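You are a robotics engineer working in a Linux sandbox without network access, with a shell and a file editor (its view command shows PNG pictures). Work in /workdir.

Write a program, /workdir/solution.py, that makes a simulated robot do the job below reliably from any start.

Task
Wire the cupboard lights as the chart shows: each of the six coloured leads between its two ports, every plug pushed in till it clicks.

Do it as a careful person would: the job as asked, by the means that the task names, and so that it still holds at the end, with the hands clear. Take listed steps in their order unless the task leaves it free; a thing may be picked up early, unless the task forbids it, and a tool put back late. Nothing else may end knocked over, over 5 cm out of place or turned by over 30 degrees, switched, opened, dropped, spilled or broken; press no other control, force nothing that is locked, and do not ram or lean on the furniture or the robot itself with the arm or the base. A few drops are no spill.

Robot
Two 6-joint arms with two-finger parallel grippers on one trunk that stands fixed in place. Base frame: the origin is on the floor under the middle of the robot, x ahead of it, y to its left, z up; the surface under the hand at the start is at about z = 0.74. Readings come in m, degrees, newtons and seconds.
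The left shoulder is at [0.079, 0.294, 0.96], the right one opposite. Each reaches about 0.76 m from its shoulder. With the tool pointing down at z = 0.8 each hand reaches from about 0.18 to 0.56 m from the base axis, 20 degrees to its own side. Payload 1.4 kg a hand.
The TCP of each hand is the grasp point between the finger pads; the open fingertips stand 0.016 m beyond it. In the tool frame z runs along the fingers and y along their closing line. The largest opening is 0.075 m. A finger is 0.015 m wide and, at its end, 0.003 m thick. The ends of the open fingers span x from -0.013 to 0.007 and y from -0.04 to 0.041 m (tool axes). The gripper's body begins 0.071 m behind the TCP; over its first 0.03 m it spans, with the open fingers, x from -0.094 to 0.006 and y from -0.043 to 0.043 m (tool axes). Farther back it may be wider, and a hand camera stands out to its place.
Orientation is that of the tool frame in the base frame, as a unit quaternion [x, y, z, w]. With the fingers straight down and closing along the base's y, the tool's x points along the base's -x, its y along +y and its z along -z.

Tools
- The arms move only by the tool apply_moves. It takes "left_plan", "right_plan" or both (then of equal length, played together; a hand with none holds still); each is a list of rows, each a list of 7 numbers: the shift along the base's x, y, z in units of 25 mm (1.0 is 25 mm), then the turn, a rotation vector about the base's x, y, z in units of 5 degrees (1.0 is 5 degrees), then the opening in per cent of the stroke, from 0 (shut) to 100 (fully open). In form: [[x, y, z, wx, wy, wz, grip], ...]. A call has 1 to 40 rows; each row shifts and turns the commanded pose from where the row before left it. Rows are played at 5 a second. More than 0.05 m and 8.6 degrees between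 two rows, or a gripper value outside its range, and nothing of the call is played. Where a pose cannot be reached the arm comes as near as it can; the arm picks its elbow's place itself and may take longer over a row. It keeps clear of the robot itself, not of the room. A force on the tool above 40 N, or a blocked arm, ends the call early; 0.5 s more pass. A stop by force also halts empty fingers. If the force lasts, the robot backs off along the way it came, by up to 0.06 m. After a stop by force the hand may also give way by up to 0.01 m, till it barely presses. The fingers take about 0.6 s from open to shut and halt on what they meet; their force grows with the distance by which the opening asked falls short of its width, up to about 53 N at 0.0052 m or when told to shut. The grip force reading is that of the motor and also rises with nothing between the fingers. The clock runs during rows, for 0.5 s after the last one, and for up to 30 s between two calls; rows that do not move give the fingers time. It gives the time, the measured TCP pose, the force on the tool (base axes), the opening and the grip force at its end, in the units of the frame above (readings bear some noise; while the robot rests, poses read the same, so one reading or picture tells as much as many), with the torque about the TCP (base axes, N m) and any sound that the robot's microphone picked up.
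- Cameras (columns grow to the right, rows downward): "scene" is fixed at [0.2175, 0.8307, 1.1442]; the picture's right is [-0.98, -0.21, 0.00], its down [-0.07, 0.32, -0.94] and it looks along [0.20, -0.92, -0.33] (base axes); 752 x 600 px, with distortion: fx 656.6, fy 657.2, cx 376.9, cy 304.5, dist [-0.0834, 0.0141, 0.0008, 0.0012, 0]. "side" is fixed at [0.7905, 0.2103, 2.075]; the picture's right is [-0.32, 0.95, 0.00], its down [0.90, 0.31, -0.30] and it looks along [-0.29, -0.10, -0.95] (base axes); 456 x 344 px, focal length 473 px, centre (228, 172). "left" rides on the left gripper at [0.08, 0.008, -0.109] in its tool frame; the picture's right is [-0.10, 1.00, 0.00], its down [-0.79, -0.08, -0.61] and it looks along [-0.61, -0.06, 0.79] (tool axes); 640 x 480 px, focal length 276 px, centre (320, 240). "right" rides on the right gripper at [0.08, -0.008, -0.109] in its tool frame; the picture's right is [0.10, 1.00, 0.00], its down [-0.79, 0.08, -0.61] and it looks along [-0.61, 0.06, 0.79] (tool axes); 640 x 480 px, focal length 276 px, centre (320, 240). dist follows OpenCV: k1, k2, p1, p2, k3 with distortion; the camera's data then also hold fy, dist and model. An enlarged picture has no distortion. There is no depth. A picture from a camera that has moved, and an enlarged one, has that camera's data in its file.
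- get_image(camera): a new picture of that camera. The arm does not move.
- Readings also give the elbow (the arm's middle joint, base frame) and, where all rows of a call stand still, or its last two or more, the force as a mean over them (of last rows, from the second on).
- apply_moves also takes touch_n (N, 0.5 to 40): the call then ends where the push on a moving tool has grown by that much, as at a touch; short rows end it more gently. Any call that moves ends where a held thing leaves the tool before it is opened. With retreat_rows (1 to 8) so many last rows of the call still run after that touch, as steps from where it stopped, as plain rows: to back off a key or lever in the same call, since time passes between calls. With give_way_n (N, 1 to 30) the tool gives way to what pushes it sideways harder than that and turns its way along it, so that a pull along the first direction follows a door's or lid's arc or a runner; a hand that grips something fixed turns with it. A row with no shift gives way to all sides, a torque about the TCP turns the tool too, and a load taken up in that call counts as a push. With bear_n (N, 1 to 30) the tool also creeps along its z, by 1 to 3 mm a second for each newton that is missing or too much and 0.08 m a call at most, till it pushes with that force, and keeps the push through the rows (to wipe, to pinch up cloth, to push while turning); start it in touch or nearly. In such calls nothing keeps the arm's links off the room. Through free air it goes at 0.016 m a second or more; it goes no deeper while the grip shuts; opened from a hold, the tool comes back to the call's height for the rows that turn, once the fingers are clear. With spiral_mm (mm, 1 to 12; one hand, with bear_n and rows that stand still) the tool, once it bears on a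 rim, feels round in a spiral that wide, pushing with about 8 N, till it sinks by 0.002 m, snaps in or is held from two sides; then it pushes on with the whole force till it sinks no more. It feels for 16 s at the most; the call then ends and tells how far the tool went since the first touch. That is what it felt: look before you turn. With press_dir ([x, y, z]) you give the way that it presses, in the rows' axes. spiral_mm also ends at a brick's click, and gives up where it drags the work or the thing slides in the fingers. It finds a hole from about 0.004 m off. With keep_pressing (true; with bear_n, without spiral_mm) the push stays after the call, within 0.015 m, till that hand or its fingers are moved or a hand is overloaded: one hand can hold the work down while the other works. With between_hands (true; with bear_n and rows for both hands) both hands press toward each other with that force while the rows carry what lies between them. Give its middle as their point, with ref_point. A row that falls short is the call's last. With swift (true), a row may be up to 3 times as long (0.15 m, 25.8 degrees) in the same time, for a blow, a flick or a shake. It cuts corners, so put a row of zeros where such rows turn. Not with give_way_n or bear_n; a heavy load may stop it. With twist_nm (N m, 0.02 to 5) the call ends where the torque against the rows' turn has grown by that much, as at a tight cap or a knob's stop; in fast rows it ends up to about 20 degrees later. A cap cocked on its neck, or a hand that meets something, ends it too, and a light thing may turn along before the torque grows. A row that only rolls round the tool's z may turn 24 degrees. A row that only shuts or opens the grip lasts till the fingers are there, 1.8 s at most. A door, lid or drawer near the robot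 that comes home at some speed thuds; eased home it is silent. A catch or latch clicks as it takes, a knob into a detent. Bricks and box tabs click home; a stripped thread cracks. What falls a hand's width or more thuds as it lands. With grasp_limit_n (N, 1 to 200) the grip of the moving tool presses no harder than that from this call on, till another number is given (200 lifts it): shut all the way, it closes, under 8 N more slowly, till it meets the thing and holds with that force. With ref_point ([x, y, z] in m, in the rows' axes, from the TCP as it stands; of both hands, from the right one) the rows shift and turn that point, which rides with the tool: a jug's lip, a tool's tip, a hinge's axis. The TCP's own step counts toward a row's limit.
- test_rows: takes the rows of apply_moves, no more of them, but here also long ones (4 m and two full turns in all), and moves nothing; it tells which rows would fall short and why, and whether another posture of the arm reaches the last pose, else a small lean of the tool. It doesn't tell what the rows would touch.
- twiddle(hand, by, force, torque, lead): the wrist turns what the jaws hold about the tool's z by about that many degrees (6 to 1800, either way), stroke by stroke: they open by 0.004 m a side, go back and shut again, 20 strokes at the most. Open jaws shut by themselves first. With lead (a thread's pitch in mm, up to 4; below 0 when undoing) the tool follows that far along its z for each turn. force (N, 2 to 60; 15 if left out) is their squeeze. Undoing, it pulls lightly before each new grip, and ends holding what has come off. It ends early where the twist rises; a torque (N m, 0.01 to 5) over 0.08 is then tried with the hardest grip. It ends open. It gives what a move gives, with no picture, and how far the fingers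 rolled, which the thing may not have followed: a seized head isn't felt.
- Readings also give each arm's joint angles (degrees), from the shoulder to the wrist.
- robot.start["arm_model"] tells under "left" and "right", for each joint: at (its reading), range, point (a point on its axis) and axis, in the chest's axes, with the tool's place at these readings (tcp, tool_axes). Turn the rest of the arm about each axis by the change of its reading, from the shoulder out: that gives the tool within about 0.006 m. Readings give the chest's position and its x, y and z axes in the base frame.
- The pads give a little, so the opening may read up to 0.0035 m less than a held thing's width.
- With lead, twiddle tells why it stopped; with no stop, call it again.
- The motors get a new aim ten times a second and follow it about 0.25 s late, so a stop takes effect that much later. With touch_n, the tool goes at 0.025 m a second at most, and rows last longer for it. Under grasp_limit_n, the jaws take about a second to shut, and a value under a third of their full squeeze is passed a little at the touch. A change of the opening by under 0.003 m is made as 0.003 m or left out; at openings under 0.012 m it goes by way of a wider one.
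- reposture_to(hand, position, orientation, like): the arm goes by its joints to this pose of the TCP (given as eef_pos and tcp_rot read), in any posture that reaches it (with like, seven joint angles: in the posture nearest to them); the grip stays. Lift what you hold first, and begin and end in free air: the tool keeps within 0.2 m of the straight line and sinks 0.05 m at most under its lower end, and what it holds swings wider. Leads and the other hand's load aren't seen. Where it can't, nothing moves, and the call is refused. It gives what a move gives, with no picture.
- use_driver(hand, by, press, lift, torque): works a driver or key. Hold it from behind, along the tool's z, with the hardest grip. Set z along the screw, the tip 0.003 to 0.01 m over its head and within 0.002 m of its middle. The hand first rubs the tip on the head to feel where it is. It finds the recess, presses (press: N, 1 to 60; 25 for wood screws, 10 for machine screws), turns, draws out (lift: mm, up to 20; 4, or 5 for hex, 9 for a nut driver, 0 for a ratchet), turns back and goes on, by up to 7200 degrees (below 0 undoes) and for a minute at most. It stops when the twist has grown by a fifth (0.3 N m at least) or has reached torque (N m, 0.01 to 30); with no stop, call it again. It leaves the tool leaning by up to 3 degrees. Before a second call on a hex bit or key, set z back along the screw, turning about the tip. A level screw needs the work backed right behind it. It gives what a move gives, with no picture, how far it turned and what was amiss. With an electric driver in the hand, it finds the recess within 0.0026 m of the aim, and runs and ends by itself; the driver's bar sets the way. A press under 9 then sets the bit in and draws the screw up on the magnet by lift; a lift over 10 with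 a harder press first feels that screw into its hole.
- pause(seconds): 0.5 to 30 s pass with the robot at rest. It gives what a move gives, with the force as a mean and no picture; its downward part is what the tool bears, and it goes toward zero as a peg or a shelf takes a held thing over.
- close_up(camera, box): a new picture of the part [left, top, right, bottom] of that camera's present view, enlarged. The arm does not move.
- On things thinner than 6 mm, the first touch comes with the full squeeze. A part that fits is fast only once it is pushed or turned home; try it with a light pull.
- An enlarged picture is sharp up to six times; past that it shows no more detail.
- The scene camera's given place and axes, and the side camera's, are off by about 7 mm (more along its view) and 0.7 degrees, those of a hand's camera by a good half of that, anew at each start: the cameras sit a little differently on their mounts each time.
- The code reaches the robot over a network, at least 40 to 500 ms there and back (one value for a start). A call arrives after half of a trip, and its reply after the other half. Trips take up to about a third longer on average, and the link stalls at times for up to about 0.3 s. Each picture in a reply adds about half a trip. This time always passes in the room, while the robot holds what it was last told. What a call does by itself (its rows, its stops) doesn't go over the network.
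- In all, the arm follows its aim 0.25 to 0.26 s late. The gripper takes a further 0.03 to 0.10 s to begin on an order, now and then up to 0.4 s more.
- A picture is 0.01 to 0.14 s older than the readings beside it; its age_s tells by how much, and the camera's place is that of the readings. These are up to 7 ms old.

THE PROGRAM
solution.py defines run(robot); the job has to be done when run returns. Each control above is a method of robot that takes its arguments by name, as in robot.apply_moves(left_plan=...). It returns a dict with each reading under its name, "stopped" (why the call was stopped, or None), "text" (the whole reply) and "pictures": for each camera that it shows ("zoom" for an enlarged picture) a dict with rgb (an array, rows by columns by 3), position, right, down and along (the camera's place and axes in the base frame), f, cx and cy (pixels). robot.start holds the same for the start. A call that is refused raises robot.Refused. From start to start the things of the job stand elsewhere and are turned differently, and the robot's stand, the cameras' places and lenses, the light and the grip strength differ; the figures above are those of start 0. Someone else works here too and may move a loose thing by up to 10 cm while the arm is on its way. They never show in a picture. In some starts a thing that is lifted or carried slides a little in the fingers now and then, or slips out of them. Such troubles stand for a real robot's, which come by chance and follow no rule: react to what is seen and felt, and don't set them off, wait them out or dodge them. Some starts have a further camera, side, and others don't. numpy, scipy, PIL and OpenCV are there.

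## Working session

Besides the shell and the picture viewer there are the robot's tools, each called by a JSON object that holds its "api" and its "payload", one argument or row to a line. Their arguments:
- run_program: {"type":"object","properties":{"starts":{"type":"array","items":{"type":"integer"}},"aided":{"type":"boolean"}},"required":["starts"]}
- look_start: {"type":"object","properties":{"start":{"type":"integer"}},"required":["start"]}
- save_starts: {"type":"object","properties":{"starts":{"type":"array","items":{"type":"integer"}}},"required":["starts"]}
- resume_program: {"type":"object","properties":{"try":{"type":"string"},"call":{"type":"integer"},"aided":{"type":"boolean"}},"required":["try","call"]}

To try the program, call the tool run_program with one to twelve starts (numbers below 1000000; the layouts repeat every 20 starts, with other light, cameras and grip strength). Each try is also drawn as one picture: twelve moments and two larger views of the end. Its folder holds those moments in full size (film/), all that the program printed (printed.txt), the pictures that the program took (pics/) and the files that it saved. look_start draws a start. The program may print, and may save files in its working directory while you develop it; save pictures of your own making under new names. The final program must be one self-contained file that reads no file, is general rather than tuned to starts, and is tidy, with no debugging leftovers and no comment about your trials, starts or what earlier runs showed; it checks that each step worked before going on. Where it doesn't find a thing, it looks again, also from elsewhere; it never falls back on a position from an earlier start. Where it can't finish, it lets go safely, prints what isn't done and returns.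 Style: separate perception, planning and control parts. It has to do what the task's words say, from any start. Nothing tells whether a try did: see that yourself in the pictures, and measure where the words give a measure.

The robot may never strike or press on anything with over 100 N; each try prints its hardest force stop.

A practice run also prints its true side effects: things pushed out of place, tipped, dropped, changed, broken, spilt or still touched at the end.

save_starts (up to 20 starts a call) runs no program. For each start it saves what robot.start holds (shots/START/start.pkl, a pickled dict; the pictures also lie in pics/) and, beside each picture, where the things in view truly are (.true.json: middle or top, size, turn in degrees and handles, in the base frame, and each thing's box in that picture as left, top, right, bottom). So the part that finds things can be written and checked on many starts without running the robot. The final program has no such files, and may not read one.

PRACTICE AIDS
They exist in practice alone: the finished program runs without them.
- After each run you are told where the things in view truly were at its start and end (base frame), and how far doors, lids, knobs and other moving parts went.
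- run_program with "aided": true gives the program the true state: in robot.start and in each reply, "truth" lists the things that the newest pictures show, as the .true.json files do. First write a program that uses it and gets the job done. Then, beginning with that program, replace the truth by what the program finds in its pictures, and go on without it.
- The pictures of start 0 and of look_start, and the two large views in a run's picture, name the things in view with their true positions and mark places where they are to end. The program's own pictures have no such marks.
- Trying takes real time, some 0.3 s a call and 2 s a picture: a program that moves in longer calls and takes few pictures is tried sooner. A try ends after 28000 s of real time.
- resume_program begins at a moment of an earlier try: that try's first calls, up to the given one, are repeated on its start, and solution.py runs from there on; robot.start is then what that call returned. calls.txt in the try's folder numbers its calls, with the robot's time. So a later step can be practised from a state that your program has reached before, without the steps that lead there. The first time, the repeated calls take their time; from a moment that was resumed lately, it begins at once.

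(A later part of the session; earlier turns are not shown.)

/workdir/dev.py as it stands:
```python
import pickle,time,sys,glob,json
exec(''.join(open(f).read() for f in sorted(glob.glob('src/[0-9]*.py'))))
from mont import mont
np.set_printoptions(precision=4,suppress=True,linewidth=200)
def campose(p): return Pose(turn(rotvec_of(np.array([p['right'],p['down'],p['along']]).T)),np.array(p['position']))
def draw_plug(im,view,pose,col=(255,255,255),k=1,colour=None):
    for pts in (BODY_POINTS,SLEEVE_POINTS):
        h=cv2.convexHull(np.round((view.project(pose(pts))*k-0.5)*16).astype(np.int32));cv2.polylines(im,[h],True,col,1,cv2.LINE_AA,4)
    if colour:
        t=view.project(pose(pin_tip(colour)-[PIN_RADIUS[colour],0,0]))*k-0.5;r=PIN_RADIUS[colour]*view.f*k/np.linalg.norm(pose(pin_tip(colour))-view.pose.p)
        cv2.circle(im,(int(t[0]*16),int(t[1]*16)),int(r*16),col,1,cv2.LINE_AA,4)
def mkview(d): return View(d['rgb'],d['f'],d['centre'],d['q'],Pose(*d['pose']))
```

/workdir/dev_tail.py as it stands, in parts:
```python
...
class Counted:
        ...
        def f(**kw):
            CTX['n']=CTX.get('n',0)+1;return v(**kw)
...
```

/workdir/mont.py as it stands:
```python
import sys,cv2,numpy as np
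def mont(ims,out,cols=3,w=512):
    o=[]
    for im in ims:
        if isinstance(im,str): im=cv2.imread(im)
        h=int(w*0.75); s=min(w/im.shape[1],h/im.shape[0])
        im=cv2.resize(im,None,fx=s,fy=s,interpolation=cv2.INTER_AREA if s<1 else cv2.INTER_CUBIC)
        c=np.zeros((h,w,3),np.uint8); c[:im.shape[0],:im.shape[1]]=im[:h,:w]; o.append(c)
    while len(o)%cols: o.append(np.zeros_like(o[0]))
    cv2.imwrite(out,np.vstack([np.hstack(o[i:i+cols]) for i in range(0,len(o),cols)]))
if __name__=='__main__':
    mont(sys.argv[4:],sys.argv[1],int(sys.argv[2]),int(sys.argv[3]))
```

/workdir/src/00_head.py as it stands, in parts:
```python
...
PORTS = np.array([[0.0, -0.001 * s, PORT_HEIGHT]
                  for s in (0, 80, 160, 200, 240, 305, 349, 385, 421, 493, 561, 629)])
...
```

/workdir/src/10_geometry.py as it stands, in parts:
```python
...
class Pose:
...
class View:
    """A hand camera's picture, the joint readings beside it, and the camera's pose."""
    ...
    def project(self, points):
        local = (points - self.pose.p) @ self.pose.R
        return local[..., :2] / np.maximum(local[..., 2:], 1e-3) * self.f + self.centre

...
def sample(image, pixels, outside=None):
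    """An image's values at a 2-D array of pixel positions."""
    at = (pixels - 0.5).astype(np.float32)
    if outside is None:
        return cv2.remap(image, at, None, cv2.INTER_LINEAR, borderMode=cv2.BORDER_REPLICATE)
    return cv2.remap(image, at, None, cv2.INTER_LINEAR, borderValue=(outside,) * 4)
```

{"api": "run_program", "payload": {
  "starts": [0,3,5,6]
}}

```text
start 0: the program ran to its end; ended at 814 s after 464 calls; force stops 2, the hardest at 46 N; side effects: none; picture: runs/011_start0/film.png
truly, at the start (base frame, m): red lead middle [0.323, 0.278, 0.743]; red plug middle [0.424, 0.331, 0.746], turned -77.0 degrees; red plug middle [0.437, 0.273, 0.746], turned -77.0 degrees; black lead middle [0.36, 0.193, 0.744]; black plug middle [0.471, 0.224, 0.746], turned -88.0 degrees; black plug middle [0.473, 0.164, 0.747], turned -93.0 degrees; blue lead middle [0.35, 0.129, 0.744]; blue plug middle [0.46, 0.086, 0.746], turned -121.0 degrees; blue plug middle [0.42, 0.047, 0.746], turned -123.0 degrees; yellow lead middle [0.328, -0.052, 0.743]; yellow plug middle [0.437, -0.021, 0.746], turned -89.0 degrees; yellow plug middle [0.438, -0.081, 0.746], turned -89.0 degrees; green lead middle [0.263, -0.192, 0.744]; green plug middle [0.349, -0.117, 0.746], turned -64.0 degrees; green plug middle [0.375, -0.172, 0.747], turned -66.0 degrees; purple lead middle [0.298, -0.241, 0.743]
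truly, at the end (base frame, m): red lead middle [0.419, 0.193, 0.758]; red plug middle [0.525, 0.255, 0.775], turned -90.0 degrees; red plug middle [0.525, 0.135, 0.776], turned -90.0 degrees; black lead middle [0.428, 0.22, 0.757]; black plug middle [0.528, 0.335, 0.776], turned -89.0 degrees; black plug middle [0.515, 0.101, 0.75], turned -105.0 degrees; blue lead middle [0.422, 0.086, 0.757]; blue plug middle [0.521, 0.095, 0.776], turned -90.0 degrees; blue plug middle [0.526, 0.03, 0.776], turned -91.0 degrees; yellow lead middle [0.427, -0.129, 0.751]; yellow plug middle [0.508, 0.006, 0.746], turned -42.0 degrees; yellow plug middle [0.526, -0.226, 0.776], turned -91.0 degrees; green lead middle [0.421, -0.09, 0.757]; green plug middle [0.525, -0.014, 0.775], turned -89.0 degrees; green plug middle [0.525, -0.158, 0.776], turned -90.0 degrees; purple lead middle [0.426, -0.187, 0.76]
the fingers did not shut on the yellow plug
the fingers did not shut on the yellow plug
the fingers did not shut on the yellow plug
stopped in row 4 (right hand): the arm was blocked; the commanded pose is now the measured one
stopped in row 1 (right hand): the force on the tool passed its limit at 46 N (the readings are from after the stop); the commanded pose is now the measured one
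stopped in row 1 (right hand): the force on the tool passed its limit at 43 N (the readings are from after the stop); the commanded pose is now the measured one
no black plug can be taken
the black plug is not where it was
no black plug can be taken
the blue plug does not go into DIMMER OUT
the fingers did not shut on the blue plug
stopped in row 4 (left hand): the held thing left the tool; the commanded pose is now the measured one
not done: ['DIMMER SENSOR', 'DIMMER OUT', 'SPLITTER B', 'SPOT C']

start 3: the program ran to its end; ended at 809 s after 451 calls; force stops 0; side effects: none; picture: runs/011_start3/film.png
truly, at the start (base frame, m): red lead middle [0.341, 0.22, 0.743]; red plug middle [0.452, 0.25, 0.746], turned -90.0 degrees; red plug middle [0.451, 0.19, 0.746], turned -90.0 degrees; black lead middle [0.332, 0.135, 0.743]; black plug middle [0.448, 0.148, 0.746], turned -99.0 degrees; black plug middle [0.438, 0.088, 0.746], turned -99.0 degrees; blue lead middle [0.347, -0.025, 0.743]; blue plug middle [0.457, 0.004, 0.746], turned -91.0 degrees; blue plug middle [0.457, -0.056, 0.746], turned -91.0 degrees; yellow lead middle [0.35, -0.137, 0.743]; yellow plug middle [0.455, -0.094, 0.746], turned -83.0 degrees; yellow plug middle [0.462, -0.154, 0.746], turned -83.0 degrees; green lead middle [0.275, -0.257, 0.743]; green plug middle [0.383, -0.223, 0.746], turned -88.0 degrees; green plug middle [0.386, -0.283, 0.746], turned -88.0 degrees; purple lead middle [0.318, -0.45, 0.743]
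truly, at the end (base frame, m): red lead middle [0.423, 0.116, 0.76]; red plug middle [0.526, 0.155, 0.775], turned -90.0 degrees; red plug middle [0.525, 0.035, 0.775], turned -90.0 degrees; black lead middle [0.424, 0.142, 0.758]; black plug middle [0.528, 0.235, 0.776], turned -89.0 degrees; black plug middle [0.528, 0.075, 0.776], turned -90.0 degrees; blue lead middle [0.417, -0.041, 0.758]; blue plug middle [0.526, -0.005, 0.775], turned -90.0 degrees; blue plug middle [0.525, -0.07, 0.775], turned -89.0 degrees; yellow lead middle [0.424, -0.23, 0.76]; yellow plug middle [0.524, -0.15, 0.777], turned -90.0 degrees; yellow plug middle [0.526, -0.326, 0.776], turned -91.0 degrees; green lead middle [0.424, -0.202, 0.76]; green plug middle [0.525, -0.115, 0.776], turned -88.0 degrees; green plug middle [0.525, -0.258, 0.776], turned -90.0 degrees; purple lead middle [0.426, -0.288, 0.759]
the black plug is not where it was
the fingers did not shut on the red plug
the purple plug does not go into SPOT C
the fingers did not shut on the purple plug
the purple plug is not where it was
not done: ['SPOT C']

start 5: the program crashed; ended at 38 s after 37 calls; force stops 0; side effects: none; picture: runs/011_start5/film.png
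truly, at the start (base frame, m): red lead middle [0.332, 0.122, 0.743]; red plug middle [0.429, 0.182, 0.746], turned -74.0 degrees; red plug middle [0.446, 0.124, 0.746], turned -74.0 degrees; black lead middle [0.292, 0.007, 0.745]; black plug middle [0.37, 0.086, 0.746], turned -57.0 degrees; black plug middle [0.403, 0.049, 0.747], turned -63.0 degrees; blue lead middle [0.288, -0.015, 0.744]; blue plug middle [0.401, -0.036, 0.746], turned -115.0 degrees; blue plug middle [0.372, -0.089, 0.746], turned -114.0 degrees; yellow lead middle [0.325, -0.227, 0.743]; yellow plug middle [0.401, -0.142, 0.746], turned -57.0 degrees; yellow plug middle [0.433, -0.192, 0.746], turned -57.0 degrees; green lead middle [0.256, -0.33, 0.743]; green plug middle [0.365, -0.296, 0.746], turned -88.0 degrees; green plug middle [0.367, -0.356, 0.746], turned -88.0 degrees; purple lead middle [0.306, -0.503, 0.743]
truly, at the end (base frame, m): red lead middle [0.332, 0.122, 0.743]; red plug middle [0.429, 0.182, 0.746], turned -74.0 degrees; red plug middle [0.446, 0.124, 0.746], turned -74.0 degrees; black lead middle [0.292, 0.007, 0.745]; black plug middle [0.37, 0.086, 0.746], turned -57.0 degrees; black plug middle [0.403, 0.049, 0.747], turned -63.0 degrees; blue lead middle [0.288, -0.015, 0.744]; blue plug middle [0.401, -0.036, 0.746], turned -115.0 degrees; blue plug middle [0.372, -0.089, 0.746], turned -114.0 degrees; yellow lead middle [0.325, -0.227, 0.743]; yellow plug middle [0.401, -0.142, 0.746], turned -57.0 degrees; yellow plug middle [0.433, -0.192, 0.746], turned -57.0 degrees; green lead middle [0.256, -0.33, 0.743]; green plug middle [0.365, -0.296, 0.746], turned -88.0 degrees; green plug middle [0.367, -0.356, 0.746], turned -88.0 degrees; purple lead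 middle [0.306, -0.503, 0.743]
Traceback (most recent call last):
  File "solution.py", line 1212, in run
    try: _run(Counted(robot))
         ~~~~^^^^^^^^^^^^^^^^
  File "solution.py", line 1129, in run
    Job(robot).run()
    ~~~~~~~~~~~~~~^^
  File "solution.py", line 1113, in run
    self.use(hand).calibrate()
    ~~~~~~~~~~~~~~~~~~~~~~~~^^
  File "solution.py", line 954, in calibrate
    raise Setback(f"the {arm.side} hand could not be calibrated against the ports")
<run_path>.Setback: the right hand could not be calibrated against the ports

start 6: the program crashed; ended at 68 s after 62 calls; force stops 0; side effects: none; picture: runs/011_start6/film.png
truly, at the start (base frame, m): red lead middle [0.275, 0.192, 0.743]; red plug middle [0.366, 0.258, 0.746], turned -66.0 degrees; red plug middle [0.386, 0.211, 0.746], turned -68.0 degrees; black lead middle [0.295, 0.15, 0.746]; black plug middle [0.417, 0.123, 0.746], turned -113.0 degrees; black plug middle [0.366, 0.065, 0.746], turned -119.0 degrees; blue lead middle [0.279, 0.016, 0.743]; blue plug middle [0.392, -0.002, 0.746], turned -115.0 degrees; blue plug middle [0.366, -0.057, 0.746], turned -115.0 degrees; yellow lead middle [0.322, -0.137, 0.743]; yellow plug middle [0.432, -0.108, 0.746], turned -91.0 degrees; yellow plug middle [0.431, -0.168, 0.746], turned -90.0 degrees; green lead middle [0.301, -0.273, 0.744]; green plug middle [0.408, -0.215, 0.746], turned -73.0 degrees; green plug middle [0.401, -0.26, 0.747], turned -63.0 degrees; purple lead middle [0.326, -0.354, 0.744]
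truly, at the end (base frame, m): red lead middle [0.275, 0.192, 0.743]; red plug middle [0.366, 0.258, 0.746], turned -66.0 degrees; red plug middle [0.386, 0.211, 0.746], turned -68.0 degrees; black lead middle [0.295, 0.15, 0.746]; black plug middle [0.417, 0.123, 0.746], turned -113.0 degrees; black plug middle [0.366, 0.065, 0.746], turned -119.0 degrees; blue lead middle [0.279, 0.016, 0.743]; blue plug middle [0.392, -0.002, 0.746], turned -115.0 degrees; blue plug middle [0.366, -0.057, 0.746], turned -115.0 degrees; yellow lead middle [0.322, -0.137, 0.743]; yellow plug middle [0.432, -0.108, 0.746], turned -91.0 degrees; yellow plug middle [0.431, -0.168, 0.746], turned -90.0 degrees; green lead middle [0.301, -0.273, 0.744]; green plug middle [0.408, -0.215, 0.746], turned -73.0 degrees; green plug middle [0.401, -0.26, 0.747], turned -63.0 degrees; purple lead middle [0.326, -0.354, 0.744]
Traceback (most recent call last):
  File "solution.py", line 1212, in run
    try: _run(Counted(robot))
         ~~~~^^^^^^^^^^^^^^^^
  File "solution.py", line 1129, in run
    Job(robot).run()
    ~~~~~~~~~~~~~~^^
  File "solution.py", line 1113, in run
    self.use(hand).calibrate()
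    ~~~~~~~~~~~~~~~~~~~~~~~~^^
  File "solution.py", line 954, in calibrate
    raise Setback(f"the {arm.side} hand could not be calibrated against the ports")
<run_path>.Setback: the left hand could not be calibrated against the ports
```

```bash
cd /workdir; cat runs/011_start5/log.txt | head -30; echo; cat runs/011_start6/log.txt | cut -c1-200 | head -40; ls runs/011_start5/pics runs/011_start6/pics | tr '\n' ' '; du -sh runs/011_start0; df -h /workdir | tail -1
```

```text
[13]   ports [4, 5, 6, 7, 8, 9, 10, 11] [77.3 72.2  2.9]
[15]   ports [3, 4, 5, 6, 7, 8, 9, 10, 11] [-2.   1.  -0.8]
[17]   ports [1, 2, 3, 4, 5, 6, 7, 8, 9, 10] [ 1.6 -2.7 -2.1]
[19]   ports [4, 5, 6, 7, 8, 9, 10, 11] [2.3 6.  0.2]
[21]   ports [6, 7, 8, 9, 10, 11] [0.5 0.6 0.2]
[23]   ports [8, 9, 10, 11] [ 1.2 -1.1  0.5]
[23] ring seat [ 1.7 -4.9 -4.7] finger seat [-0.9 -3.1 -0.7] board [0.4894 0.2355 0.7381 0.0007] offs [-0.1  0.2 -0.1 -0.4 -0.8  0.1]
[23]   ports [8, 9, 10, 11] [-3.6 -2.5  2.3]
[25] over right y -514 blue:-125,-292,-20 green:-84,-451,20;-91,-497,30 yellow:-62,-345,0 purple:-68,-664,-30
runs/011_start5/pics: 000_left.json 000_left.png 000_right.json 000_right.png 000_scene.json 000_scene.png 000_side.json 000_side.png 003_right.json 003_right.png 006_right.json 006_right.png 008_right.json 008_right.png 010_right.json 010_right.png 013_right.json 013_right.png 015_right.json 015_right.png 017_right.json 017_right.png 020_right.json 020_right.png 022_right.json 022_right.png 024_right.json 024_right.png 027_right.json 027_right.png 029_right.json 029_right.png 031_right.json 031_right.png 034_right.json 034_right.png 036_right.json 036_right.png 038_right.json 038_right.png 041_right.json 041_right.png 043_right.json 043_right.png  runs/011_start6/pics: 000_left.json 000_left.png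 000_right.json 000_right.png 000_scene.json 000_scene.png 000_side.json 000_side.png 004_right.json 004_right.png 006_right.json 006_right.png 008_right.json 008_right.png 011_right.json 011_right.png 013_right.json 013_right.png 015_right.json 015_right.png 018_right.json 018_right.png 020_right.json 020_right.png 022_right.json 022_right.png 025_right.json 025_right.png 027_right.json 027_right.png 029_right.json 029_right.png 033_left.json 033_left.png 035_left.json 035_left.png 038_left.json 038_left.png 040_left.json 040_left.png 043_left.json 043_left.png 045_left.json 045_left.png 047_left.json 047_left.png 050_left.json 050_left.png 052_left.json 052_left.png 054_left.json 054_left.png 057_left.json 057_left.png 059_left.json 059_left.png 061_left.json 061_left.png 064_left.json 064_left.png 066_left.json 066_left.png 068_left.json 068_left.png 071_left.json 071_left.png 073_left.json 073_left.png 83M	runs/011_start0
/dev/vda        252G  2.0G   80G   3% /
```

```bash
cd /workdir && python mont.py v/b0.png 3 560 runs/011_start5/pics/{003,006,013}_right.png runs/011_start6/pics/{004,006}_right.png runs/011_start6/pics/033_left.png
```

```text
(no output)
```

View /workdir/v/b0.png

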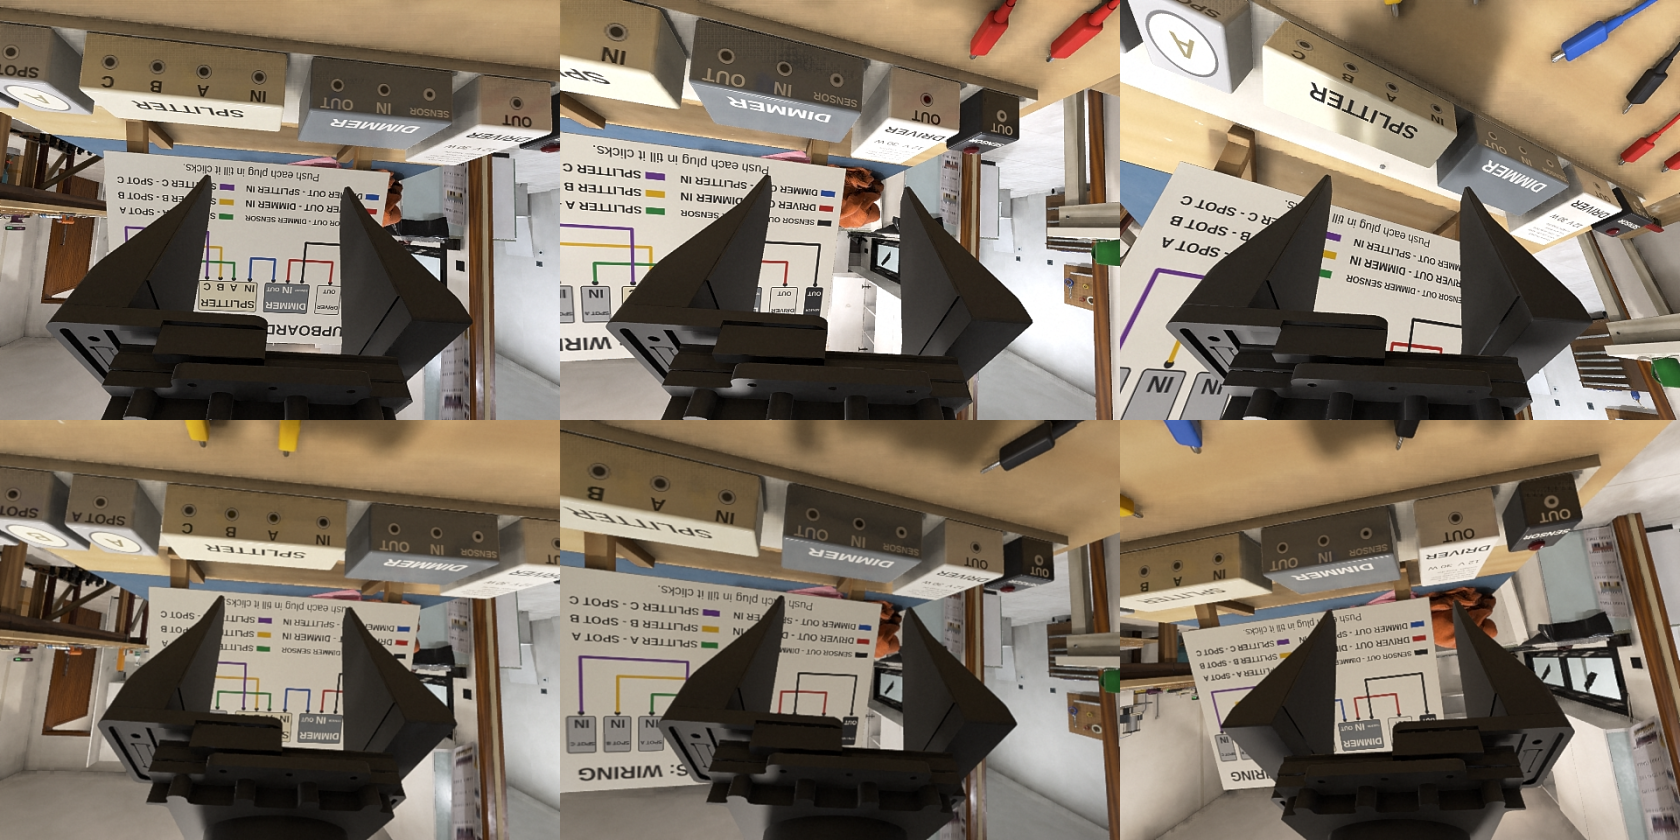

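```bash
cd /workdir && cat > summ.py <<'EOF'
import sys,re
for run in sys.argv[1:]:
    print('==',run);out=[];cur=''
    for l in open(f'/workdir/runs/{run}/log.txt'):
        l=re.sub(r' +',' ',l.rstrip()).replace('[ ','[')
        if 'ring seat' in l: print(l[:150])
        if 'PICK' in l or 'DRAG' in l or 'SHOVE' in l:
            if cur: print(cur)
            cur=l.replace('PICK ','')
        elif ' fit ' in l: cur+=' |f'+l.split('fit')[1].replace('support ','s')
        elif 'PLUG' in l: cur+=' ->'+l.split()[-1]
        elif ' push ' in l:
            p=float(l.split()[2]);t=l.split('tip ')[1].split(' goal')[0]
            if p==3: cur+=' m'+t
            if p>3: last=p
        elif 'heard' in l: cur+=' *'+l.split('heard: ')[1]
        elif 'SEATED' in l: cur+=' OK%d'%last
        elif 'SETBACK' in l: print(cur,'\n   !!',l[:110]);cur=''
        elif ' gap ' in l and 'held' not in l: cur+=' gap'+l.split('gap')[1]
        elif 'NOTE' in l: cur+=' <'+l.split('NOTE ')[1]+'>'
    print(cur)
EOF
python summ.py 011_start3 011_start0
```

```text
== 011_start3
[13] ring seat [4.9 -0.6 -5.3] finger seat [2.8 1.9 -0.9] board [0.5425 0.2347 0.738 0.0054] offs [-0. -0.3 0.6 -2.2 -1.1 -2.6]
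[28] ring seat [3.7 3.4 -2.7] finger seat [1.8 0.1 2.7] board [0.5289 0.2499 0.7366 0.0165] offs [-0. 0.7 0.2 2. 3.1 -0.4]
[33] right green [-159. -458. 6.5] 0 |f [0.7 1.3 -0. ] [0. 0. 2.5] s0.83 ->6 |f [1.6 -0.2 0.2] [-0. 2.8 0.1] s0.84 m[1.9 0.6 0.5] *snap OK21
[58] right green [-144. -516. 6.5] -60 |f [-0.3 0.6 -0. ] [0.1 0.1 -0.7] s0.69 ->9 |f [1.2 -0.5 -0.1] [-0.2 1.9 0.3] s0.76 m[0.6 3.1 0.5] |f [0.7 0.1 -0.2] [-0.2 0.4 0.4] s0.76 m[3.9 1.4 1. ] *snap OK17
[94] right yellow [-81. -387. 6.5] 10 |f [-0.3 -0.6 -0. ] [-0.1 -0. -3.2] s0.87 ->10 |f [1.3 -0.4 0.3] [0.2 0.3 -0.2] s0.75 m[2.1 0.7 0.6] *snap OK28
[121] right yellow [-44. -325. 6.5] 50 |f [2.2 2.1 0. ] [0.1 0. -0. ] s0.68 ->7 |f [0.6 -0.3 -0.8] [0.1 2.6 0.5] s0.93 m[3.8 2.3 2.8] |f [0.5 0.1 -0.2] [0.2 0.1 -0.3] s0.92 m[4.8 1. 0.9] |f [0.4 0.1 0.1] [-0. 3.5 -0.2] s0.89 m[5.7 0.7 1.3] *snap OK31
[179] left black [-158. -134. 6.5] 0 gap 0.0337 
   !! [183] SETBACK black the black plug is not where it was
[186] right blue [-86. -291. 6.5] 0 |f [-4.9 -0.1 -0. ] [0. -0.2 -1. ] s0.88 ->5 |f [1.4 -0.2 0.4] [-0.2 2.6 0.1] s0.95 m[1.4 -0.5 0.8] *snap OK21
[213] right blue [-81. -230. 6.5] 10 |f [-0.2 0.3 -0. ] [0. -0.1 1.7] s0.90 ->4 |f [1.4 -0.1 1.2] [-0.3 2. 0.3] s0.95 m[3.4 0.3 1.7] *snap OK17
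[240] left black [-97. -84. 6.5] -10 |f [0.4 0.1 -0. ] [0. -0. -0.7] s0.57 ->0 |f [1. 0.7 1.5] [0. 0.7 -0.2] s0.21 m[3. 0.4 1.4] *snap OK17
[266] left black [-101. -142. 6.5] -40 |f [0.4 -0.6 -0. ] [-0.2 0.1 -0.8] s0.58 ->2 |f [0.4 -0.1 1.8] [-0.1 -2.1 -0.2] s0.20 m[2.1 1.1 0.5] *snap OK17
[290] left red [-93. -44. 6.5] 0 |f [0.6 0.4 -0. ] [-0.2 0. -0.8] s0.82 ->3 |f [2.1 0.2 1.1] [-0.5 2.9 -1. ] s0.93 m[2.1 0.8 1.4] *snap OK25
[316] left red [-50. 26. 6.5] 40 |f [-0.3 -0.2 -0. ] [0. 0.1 1. ] s0.70 gap 0.0 
   !! [325] SETBACK red the fingers did not shut on the red plug
[327] left red [-61. 39. 6.5] 50 |f [0.4 -1. -0. ] [-0.1 0.1 -4.3] s0.78 ->1 |f [1.8 0.3 0.4] [-0.1 1.9 0.1] s0.89 m[2.3 0.9 1.1] *snap OK28
[355] right purple [-131. -622. 6.5] 20 |f [0.3 -0.2 -0. ] [0.3 0.2 -1.2] s0.88 ->8 |f [1.2 -0. -0.3] [-0.2 1.9 0. ] s0.80 m[1.2 1.1 1.3] *snap OK21
[380] right purple [-104. -647. 6.5] -60 |f [-0.6 -0.3 -0. ] [-0. 0.1 -1.4] s0.87 ->11 |f [1.3 -0.1 -0.7] [-0.2 1.9 0.2] s0.82 m[2.6 0.7 1.9] |f [1. 0. -0.7] [-0.1 2.1 -0.1] s0.93 m[4.8 2.1 1.1] |f [0.7 0. -0.4] [-0.2 1.3 -0.1] s0.96 m[5.5 1.8 0.9] 
   !! [427] SETBACK purple the purple plug does not go into SPOT C
[429] right purple [2. -628. 6.5] 0 |f [1.2 -1.1 0. ] [-0. 0. 16.6] s0.31 gap 0.0 
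   !! [438] SETBACK purple the fingers did not shut on the purple plug
[440] right purple [-6. -617. 6.5] 0 gap 0.0347 
   !! [444] SETBACK purple the purple plug is not where it was

== 011_start0
[13] ring seat [4.2 -2.8 -11.8] finger seat [1.3 -1. -7.1] board [0.5437 0.3384 0.7357 0.0087] offs [-0. 0.6 -0.2 -2.4 -0.9 2. ]
[28] ring seat [3.1 0.9 -9. ] finger seat [-1. 0.6 -5.2] board [0.5477 0.3317 0.7364 -0.0093] offs [0. 0. 0.4 -2.9 -1.3 -1.1]
[33] right green [-194. -450. 6.5] 30 |f [-0.1 -0.6 -0. ] [0.2 0.2 -2.4] s0.83 ->6 |f [1. 0.2 0.4] [-0.1 1.7 0. ] s0.86 m[6.2 -1.3 2.3] |f [0.5 0. -0.1] [-0.1 0. -0. ] s0.86 m[6.9 1.4 -1.2] *snap OK28
[72] right green [-144. -508. 6.5] -60 |f [0.7 0.5 -0. ] [0. 0.1 2.3] s0.85 ->9 |f [1. -0.5 -0.2] [0.1 3.5 -0. ] s0.64 m[2.5 1.7 0.9] *snap OK25
[98] right yellow [-107. -413. 6.5] 0 |f [0.6 0.4 0. ] [0. -0.3 0.7] s0.88 ->10 |f [1.7 -0. 0.3] [0.7 2.7 0.2] s0.72 m[3.8 1.8 0.6] *snap OK21
[123] right yellow [-37. -325. 6.5] 50 |f [0.8 -0.4 0. ] [-0.3 -0.1 -3.2] s0.70 gap 0.0 
   !! [132] SETBACK yellow the fingers did not shut on the yellow plug
[136] right yellow [-34. -329. 6.5] 50 |f [0.3 -0.2 -0. ] [-0.1 0. 0.4] s0.70 gap 0.0 
   !! [145] SETBACK yellow the fingers did not shut on the yellow plug
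[149] right yellow [-33. -330. 6.5] 50 |f [0.6 0.5 0. ] [-0.1 0. 0.7] s0.65 gap 0.0 
   !! [158] SETBACK yellow the fingers did not shut on the yellow plug
[160] right purple [-135. -610. 6.5] -30 |f [-0. 0.2 -0. ] [0.3 0.1 -2.9] s0.86 ->8 |f [1.1 0.1 0.1] [0.3 2.3 0.7] s0.86 m[2.3 -1. 3.9] |f [0.5 0.1 -0.1] [0. -0. 0.1] s0.77 m[3.1 0.6 2. ] *snap OK21
[197] right purple [-163. -656. 6.5] -80 |f [0.4 -0.5 -0. ] [0.1 -0.4 0.2] s0.86 ->11 |f [1.2 0.2 0.4] [0.3 1.9 1.5] s0.88 m[1.2 -0.1 1.6] |f [0.7 0. -0.3] [-0.1 0.2 -0.2] s0.82 m[3.6 2.7 0.3] 
   !! [229] SETBACK purple stopped in row 4 (right hand): the arm was blocked; the commanded pose is now the measure
[232] right purple [1. -623. 6.5] 0 |f [-0.6 0.1 -0. ] [0. -0. 1.1] s0.20 gap 0.0149 
   !! [241] SETBACK purple stopped in row 1 (right hand): the force on the tool passed its limit at 46 N (the readin
[244] right purple [2. -624. 6.5] 0 |f [-0.4 -0.3 -0. ] [0. -0. 0.7] s0.24 gap 0.0026 
   !! [253] SETBACK purple stopped in row 1 (right hand): the force on the tool passed its limit at 43 N (the readin
[256] left red [-107. -64. 6.5] 10 |f [0.6 0.2 -0. ] [-0.4 0. 0.8] s0.79 ->3 |f [1.4 -0.1 -0.4] [-0. 2.3 -0.2] s1.00 m[5. 1.5 -0.6] *snap OK21
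[281] left red [-114. -9. 6.5] 50 |f [0.2 0.2 -0. ] [-0.3 -0.2 3. ] s0.56 ->1 |f [1.2 0.3 -0.9] [-0.1 3.8 0.2] s0.71 m[2.2 2. 0.2] *snap OK25
[306] left black [-76. -113. 6.5] 0 |f [0.2 0.3 -0. ] [0.1 0. 1.1] s0.61 ->0 |f [0.5 0.3 0.5] [-0.2 -0. -0.1] s0.34 m[0.4 2.5 -1.3] |f [0.4 0.4 0.8] [-0.2 -0.8 -0. ] s0.36 m[3.7 1.8 1.2] *snap OK25 
   !! [348] SETBACK black no black plug can be taken
[352] left black [-34. -182. 6.5] 0 gap 0.0343 
   !! [356] SETBACK black the black plug is not where it was
 
   !! [362] SETBACK black no black plug can be taken
[364] left blue [-123. -286. 6.5] -50 |f [-0.2 -0.6 -0. ] [0.2 0.3 -3.1] s0.90 ->5 |f [0.4 -0.3 1.1] [-0.3 0.5 -0. ] s0.95 m[9. 1.3 1. ] *snap OK21
[389] left blue [-38. -239. 6.5] -50 |f [0.7 -0.2 -0. ] [-0. 0.2 2.2] s0.70 ->4 |f [-0.6 -0.3 -0.4] [-0.1 1.9 -0.2] s0.98 m[8.9 1.3 0.8] |f [-1.3 0. 0.7] [-0.2 1.4 -0.7] s0.85 m[11.7 1.2 1.2] |f [-1.1 0.1 0.4] [-0.3 1. 0.4] s0.88 m[10.3 1.6 1.1] 
   !! [439] SETBACK blue the blue plug does not go into DIMMER OUT
[441] left blue [2. -242. 6.5] 0 |f [-0.5 -0.5 -0. ] [0. -0. 2.9] s0.24 gap 0.0 
   !! [450] SETBACK blue the fingers did not shut on the blue plug
[452] left blue [2. -242. 6.5] 0 gap 0.0336 
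   !! [456] SETBACK blue stopped in row 4 (left hand): the held thing left the tool; the commanded pose is now the m
```

```bash
cd /workdir && awk -F'[][]' '($2>=316 && $2<=325) || ($2>=388 && $2<=427)' runs/011_start3/log.txt | sed 's/  */ /g' | cut -c1-130; echo; awk -F'[][]' '($2>=123 && $2<=132) || ($2>=398 && $2<=412)' runs/011_start0/log.txt | sed 's/  */ /g'| cut -c1-130
```

```text
[316] over left y 16 red:-50,26,40 purple:-112,-679,20;-131,-622,20
[316] PICK left red [-50. 26. 6.5] 40
[318] fit [-0.3 -0.2 -0. ] [0. 0.1 1. ] support 0.70
[320] steer err [ 6. 1.1 17.1]
[321] steer err [ 6.7 1.4 19.5]
[322] steer err [ 6.7 1.4 19.5]
[323] gap 0.0
[325] SETBACK red the fingers did not shut on the red plug
[390] fit [ 1.3 -0.1 -0.7] [-0.2 1.9 0.2] support 0.82
[391] push 0.0 tip [-10.4 2.1 -1. ] goal [-6. 0. 0.] F [-1.9, 0.5, 1.4]
[392] push 0.0 tip [-4.2 -0.2 1.1] goal [-3. 0. 0.] F [-4.6, 0.9, 1.5]
[393] push 0.0 tip [-0.9 0. -0.4] goal [2. 0. 0.] F [-3.6, -0.4, 0.4]
[394] push 2.0 tip [ 1.9 -0.3 2.5] goal [-0.9 0. 0. ] F [5.5, -1.8, -3.3]
[395] push 3.0 tip [2.6 0.7 1.9] goal [1.9 3. 0. ] F [-2.1, 0.2, -2.7]
[396] push 8.0 tip [3.5 0.8 2.7] goal [2.6 0.7 1.9] F [-1.6, 0.4, -3.2]
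[397] push 13.0 tip [4.3 0.9 3. ] goal [3.5 0.7 1.9] F [-9.2, 1.1, -4.2]
[398] push 17.0 tip [5.6 1.2 3. ] goal [4.3 0.7 1.9] F [-12.7, 0.2, -3.6]
[399] push 0.0 tip [1.4 1. 0.4] goal [2.2 0.7 1.9] F [1.9, -1.1, -1.1]
[402] ports [11] [0.1 0.9 0.8]
[402] fit [ 1. 0. -0.7] [-0.1 2.1 -0.1] support 0.93
[403] push 0.0 tip [-10.2 1.5 -1. ] goal [-6. 0. -0.] F [-3.3, 1.1, 1.7]
[404] push 0.0 tip [-3.9 0.8 1.7] goal [-3. 0. -0.] F [-3.2, 1.4, 1.9]
[405] push 0.0 tip [-0.9 0.2 -0.1] goal [ 2. 0. -0.] F [-4.4, 1.4, 2.1]
[406] push 2.0 tip [ 2.7 -0.4 3.1] goal [-0.9 0. -0. ] F [2.7, -0.9, -1.7]
[407] push 3.0 tip [4.8 2.1 1.1] goal [ 2.7 6. -0. ] F [1.9, -3.0, -2.9]
[408] push 8.0 tip [5.7 1.9 1.8] goal [4.8 2.1 1.1] F [-6.6, 1.0, -2.8]
[409] push 13.0 tip [7.7 2. 2.3] goal [5.7 2.1 1.1] F [-8.9, -0.2, -4.5]
[410] push 17.0 tip [9.3 2.1 2.6] goal [7.7 2.1 1.1] F [-9.0, 0.1, -3.4]
[411] push 0.0 tip [ 5.6 -0.4 0.5] goal [5.9 2.1 1.1] F [2.6, 0.2, -2.8]
[414] ports [11] [-0. -0.5 -0. ]
[414] fit [ 0.7 0. -0.4] [-0.2 1.3 -0.1] support 0.96
[415] push 0.0 tip [-10.2 0.7 -0.9] goal [-6. 0. -0.] F [-3.7, 0.6, 1.2]
[416] push 0.0 tip [-3.5 -0.5 2.2] goal [-3. 0. -0.] F [-3.5, 1.5, 1.2]
[417] push 0.0 tip [-1.5 -0.2 1.4] goal [ 2. 0. -0.] F [-4.3, 0.7, 0.5]
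[418] push 2.0 tip [ 3.4 -0.6 4.7] goal [-1.5 0. -0. ] F [0.7, -0.9, 0.5]
[420] push 3.0 tip [5.5 1.8 0.9] goal [ 3.4 7.5 -0. ] F [1.0, -1.4, -5.2]
[421] push 8.0 tip [6.2 1.1 1.4] goal [5.5 1.8 0.9] F [-4.5, 0.5, -3.1]
[422] push 13.0 tip [7.9 1.5 2.3] goal [6.2 1.8 0.9] F [-7.7, 0.7, -5.2]
[423] push 17.0 tip [10.3 1.6 2.2] goal [7.9 1.8 0.9] F [-14.9, 0.8, -2.3]
[424] push 0.0 tip [ 6.8 -0.3 0.4] goal [6.9 1.8 0.9] F [3.0, -1.2, -0.3]
[427] SETBACK purple the purple plug does not go into SPOT C

[123] over right y -352 black:-77,-107,0;-75,-166,0 red:-119,-4,10;-107,-63,10 blue:-123,-285,-30 yellow:-37,-325,50 purple:-136,-
[123] PICK right yellow [ -37. -325. 6.5] 50
[125] fit [ 0.8 -0.4 0. ] [-0.3 -0.1 -3.2] support 0.70
[127] steer err [-3.1 8.4 12.4]
[128] steer err [-2.8 8.5 16.2]
[129] steer err [-2.8 8.5 16.2]
[130] gap 0.0
[132] SETBACK yellow the fingers did not shut on the yellow plug
[399] fit [-0.6 -0.3 -0.4] [-0.1 1.9 -0.2] support 0.98
[400] push 0.0 tip [-7. 3.1 -2.7] goal [-6. -0. 0.] F [-3.7, 2.7, 1.3]
[401] push 0.0 tip [-0.3 -0.6 3.3] goal [-3. -0. 0.] F [1.4, -0.4, -0.6]
[402] push 0.0 tip [3.3 1.6 0.8] goal [ 2. -0. 0.] F [-3.5, 2.3, 0.1]
[403] push 2.0 tip [6.8 1.1 2.5] goal [ 3.3 -0. 0. ] F [-2.8, 0.5, 0.3]
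[404] push 3.0 tip [8.9 1.3 0.8] goal [6.8 3. 0. ] F [1.4, -3.4, -1.2]
[405] push 8.0 tip [10.9 1.1 0.9] goal [8.9 1.3 0.8] F [-7.8, 0.9, 0.4]
[406] push 13.0 tip [12.5 1.5 1.7] goal [10.9 1.3 0.8] F [-10.9, 0.0, -0.8]
[407] push 17.0 tip [14.7 1.5 1.9] goal [12.5 1.3 0.8] F [-16.4, 1.7, -1.8]
[408] push 21.0 tip [15.9 1.9 1.3] goal [14.7 1.3 0.8] F [-19.4, 1.3, 2.0]
[409] push 25.0 tip [17.1 2.6 0.7] goal [15.9 1.3 0.8] F [-24.6, 0.9, 9.3]
[410] push 28.0 tip [17.2 2.8 0.3] goal [17.1 1.3 0.8] F [-29.0, 0.7, 13.3]
[411] push 0.0 tip [12.4 0.3 0.7] goal [11.6 1.3 0.8] F [1.0, -2.0, 0.5]
```

```bash
cd /workdir && cat >> dev.py <<'EOF'
def mkview(d):
    rgb=d['rgb'] if d['rgb'].ndim==3 else cv2.imdecode(d['rgb'],1)
    return View(rgb,d['f'],d['centre'],d['q'],Pose(*d['pose']))
def load(run): return pickle.load(open(f'runs/{run}/log.pkl','rb'))
def topview(v,y0=0.13,y1=-0.77,x0=0.06,x1=-0.3,step=0.001):
    x,y=np.meshgrid(np.arange(x0,x1,-step),np.arange(y0,y1,-step),indexing='ij');P=np.stack([x,y,0*x+0.005],-1)
    im=sample(v.rgb,v.project(P),outside=0)[...,::-1].copy();f=lambda p:(int((y0-p[1])/step),int((x0-p[0])/step))
    return im,f
def bright(im): return np.clip((im/255.)**0.7*255,0,255).astype(np.uint8)
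EOF
cat > overs.py <<'EOF'
from dev import *
run=sys.argv[1];sel=[int(a) for a in sys.argv[2:]]
ims=[]
for d in load(run):
    if d['tag']=='over' and (not sel or sel[0]<=d['n']<=sel[1]):
        v=mkview(d['v']);yc=round(v.pose.p[1],2);im,f=topview(v,yc+0.24,yc-0.24,0.05,-0.31)
        for c,l in d['lying'].items():
            for R,p in l:
                P=Pose(R,p);cv2.arrowedLine(im,f(P([0.02,0,0])),f(P([0.04,0,0])),(255,255,255),1,cv2.LINE_AA,tipLength=.3)
        cv2.putText(im,'%d y%.0f'%(d['n'],yc*1e3),(5,350),0,.7,(255,255,255),2);ims.append(im)
mont(ims[:20],'v/o.png',5 if len(ims)>12 else 4,400 if len(ims)>12 else 480)
EOF
python overs.py 011_start0
```

```text
(no output)
```

View /workdir/v/o.png

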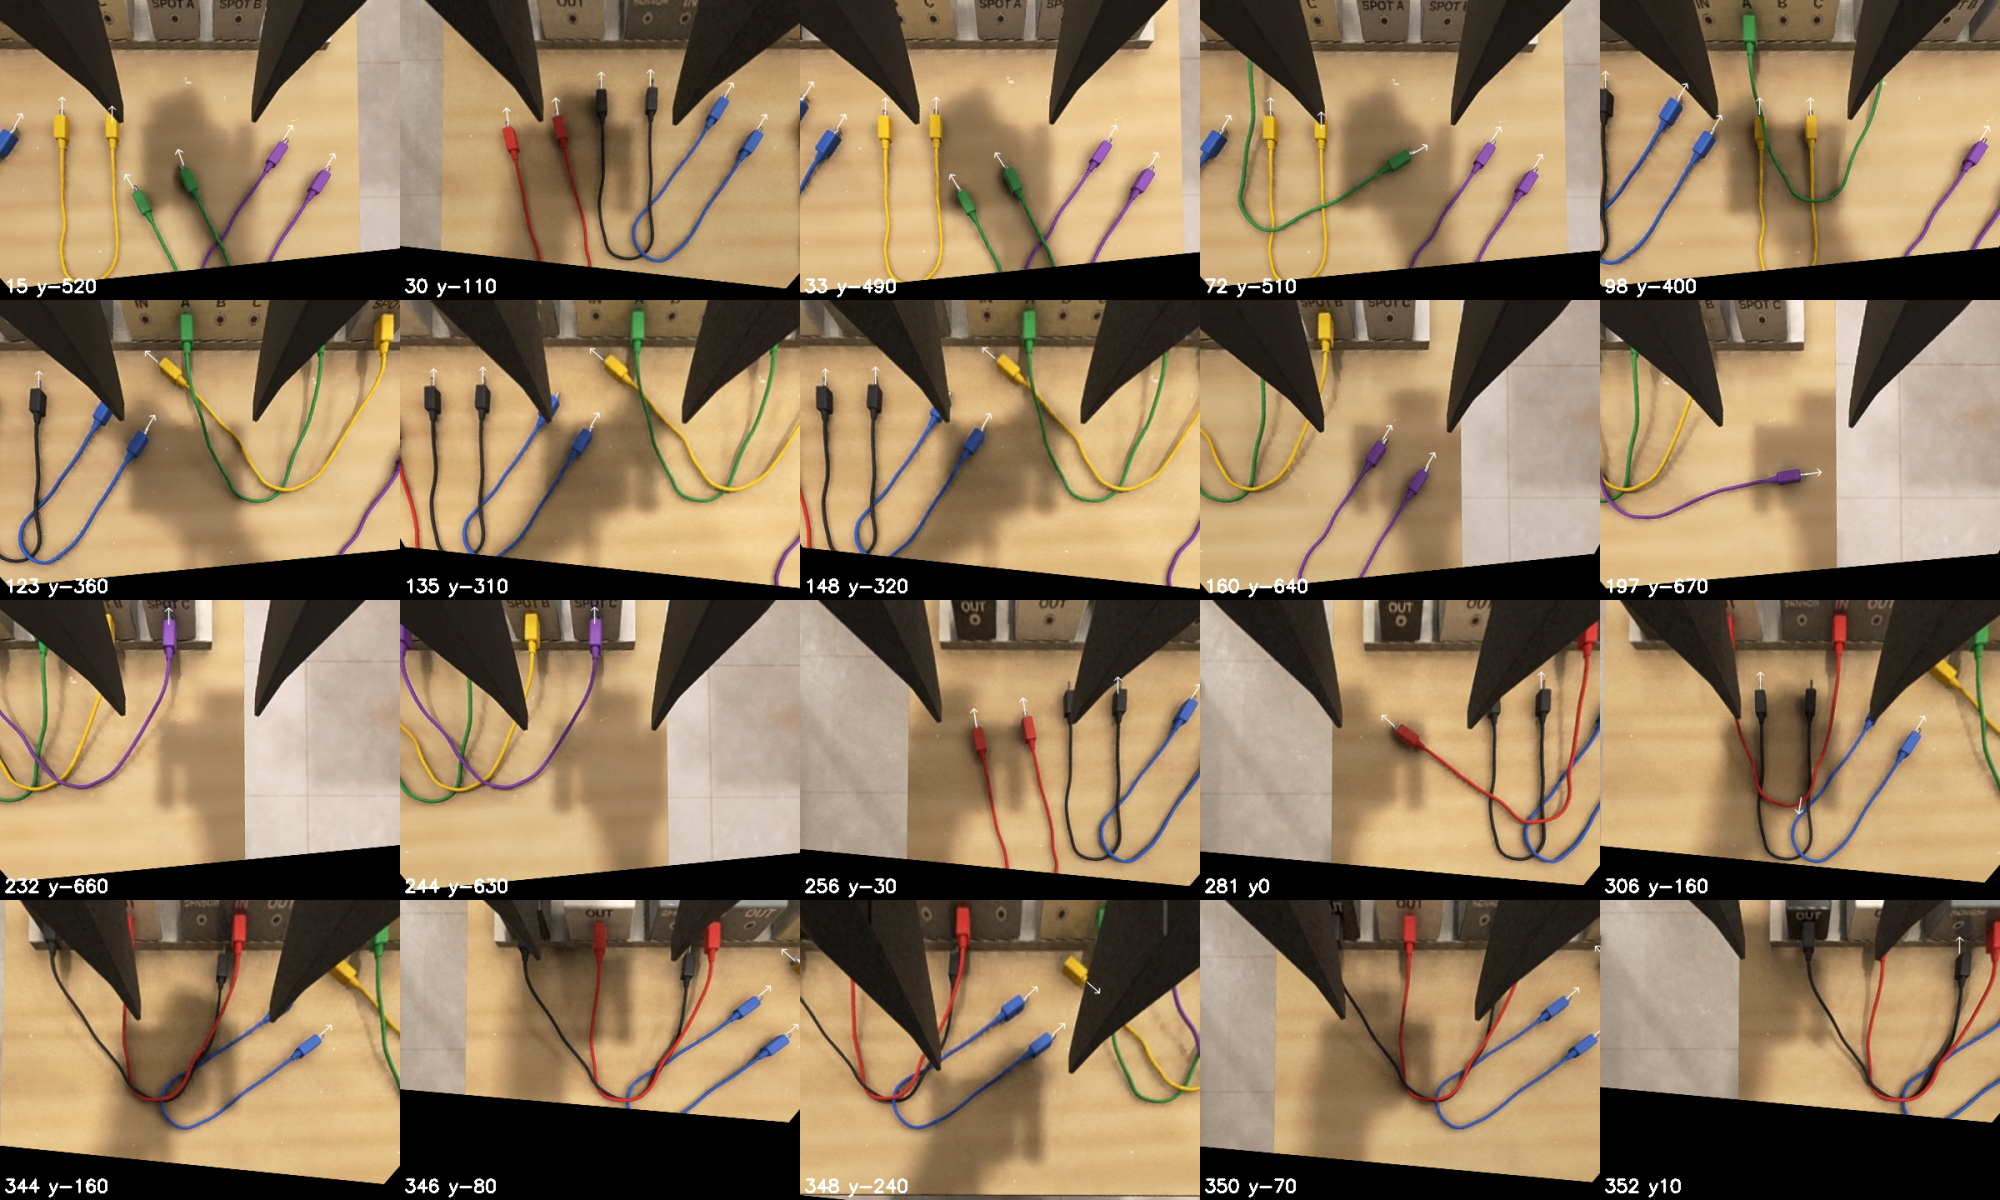

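```bash
cd /workdir && cat > fits.py <<'EOF'
from dev import *
run=sys.argv[1];a,b=int(sys.argv[2]),int(sys.argv[3]);stages=sys.argv[4].split(',') if len(sys.argv)>4 else None
ims=[]
for d in load(run):
    if d['tag'] in('fit','home','miss','fail') and a<=d['n']<=b:
        tag=d.get('stage',d['tag'])
        if stages and tag not in stages: continue
        v=mkview(d['v']);im=bright(v.rgb[...,::-1]).copy();P=Pose(*d['plug'])
        if 'prior' in d: draw_plug(im,v,Pose(*d['prior']),(0,255,255))
        draw_plug(im,v,P,colour=d['colour'])
        for Q in PORTS:
            c=v.project(Q+0.003*np.c_[np.zeros(24),np.cos(np.arange(24)*np.pi/12),np.sin(np.arange(24)*np.pi/12)]);cv2.polylines(im,[np.round((c-.5)*16).astype(np.int32)],True,(0,255,0),1,cv2.LINE_AA,4)
        c=np.clip(v.project(P.p),(200,150),(440,330)).astype(int);im=im[c[1]-150:c[1]+150,c[0]-200:c[0]+200].copy()
        cv2.putText(im,'%d %s %.2f'%(d['n'],tag,d.get('support',0)),(5,20),0,0.6,(0,255,255),2);ims.append(im)
mont(ims[:15],'v/f.png',5 if len(ims)>8 else 4,400 if len(ims)>8 else 480)
EOF
python fits.py 011_start0 256 440
```

```text
(no output)
```

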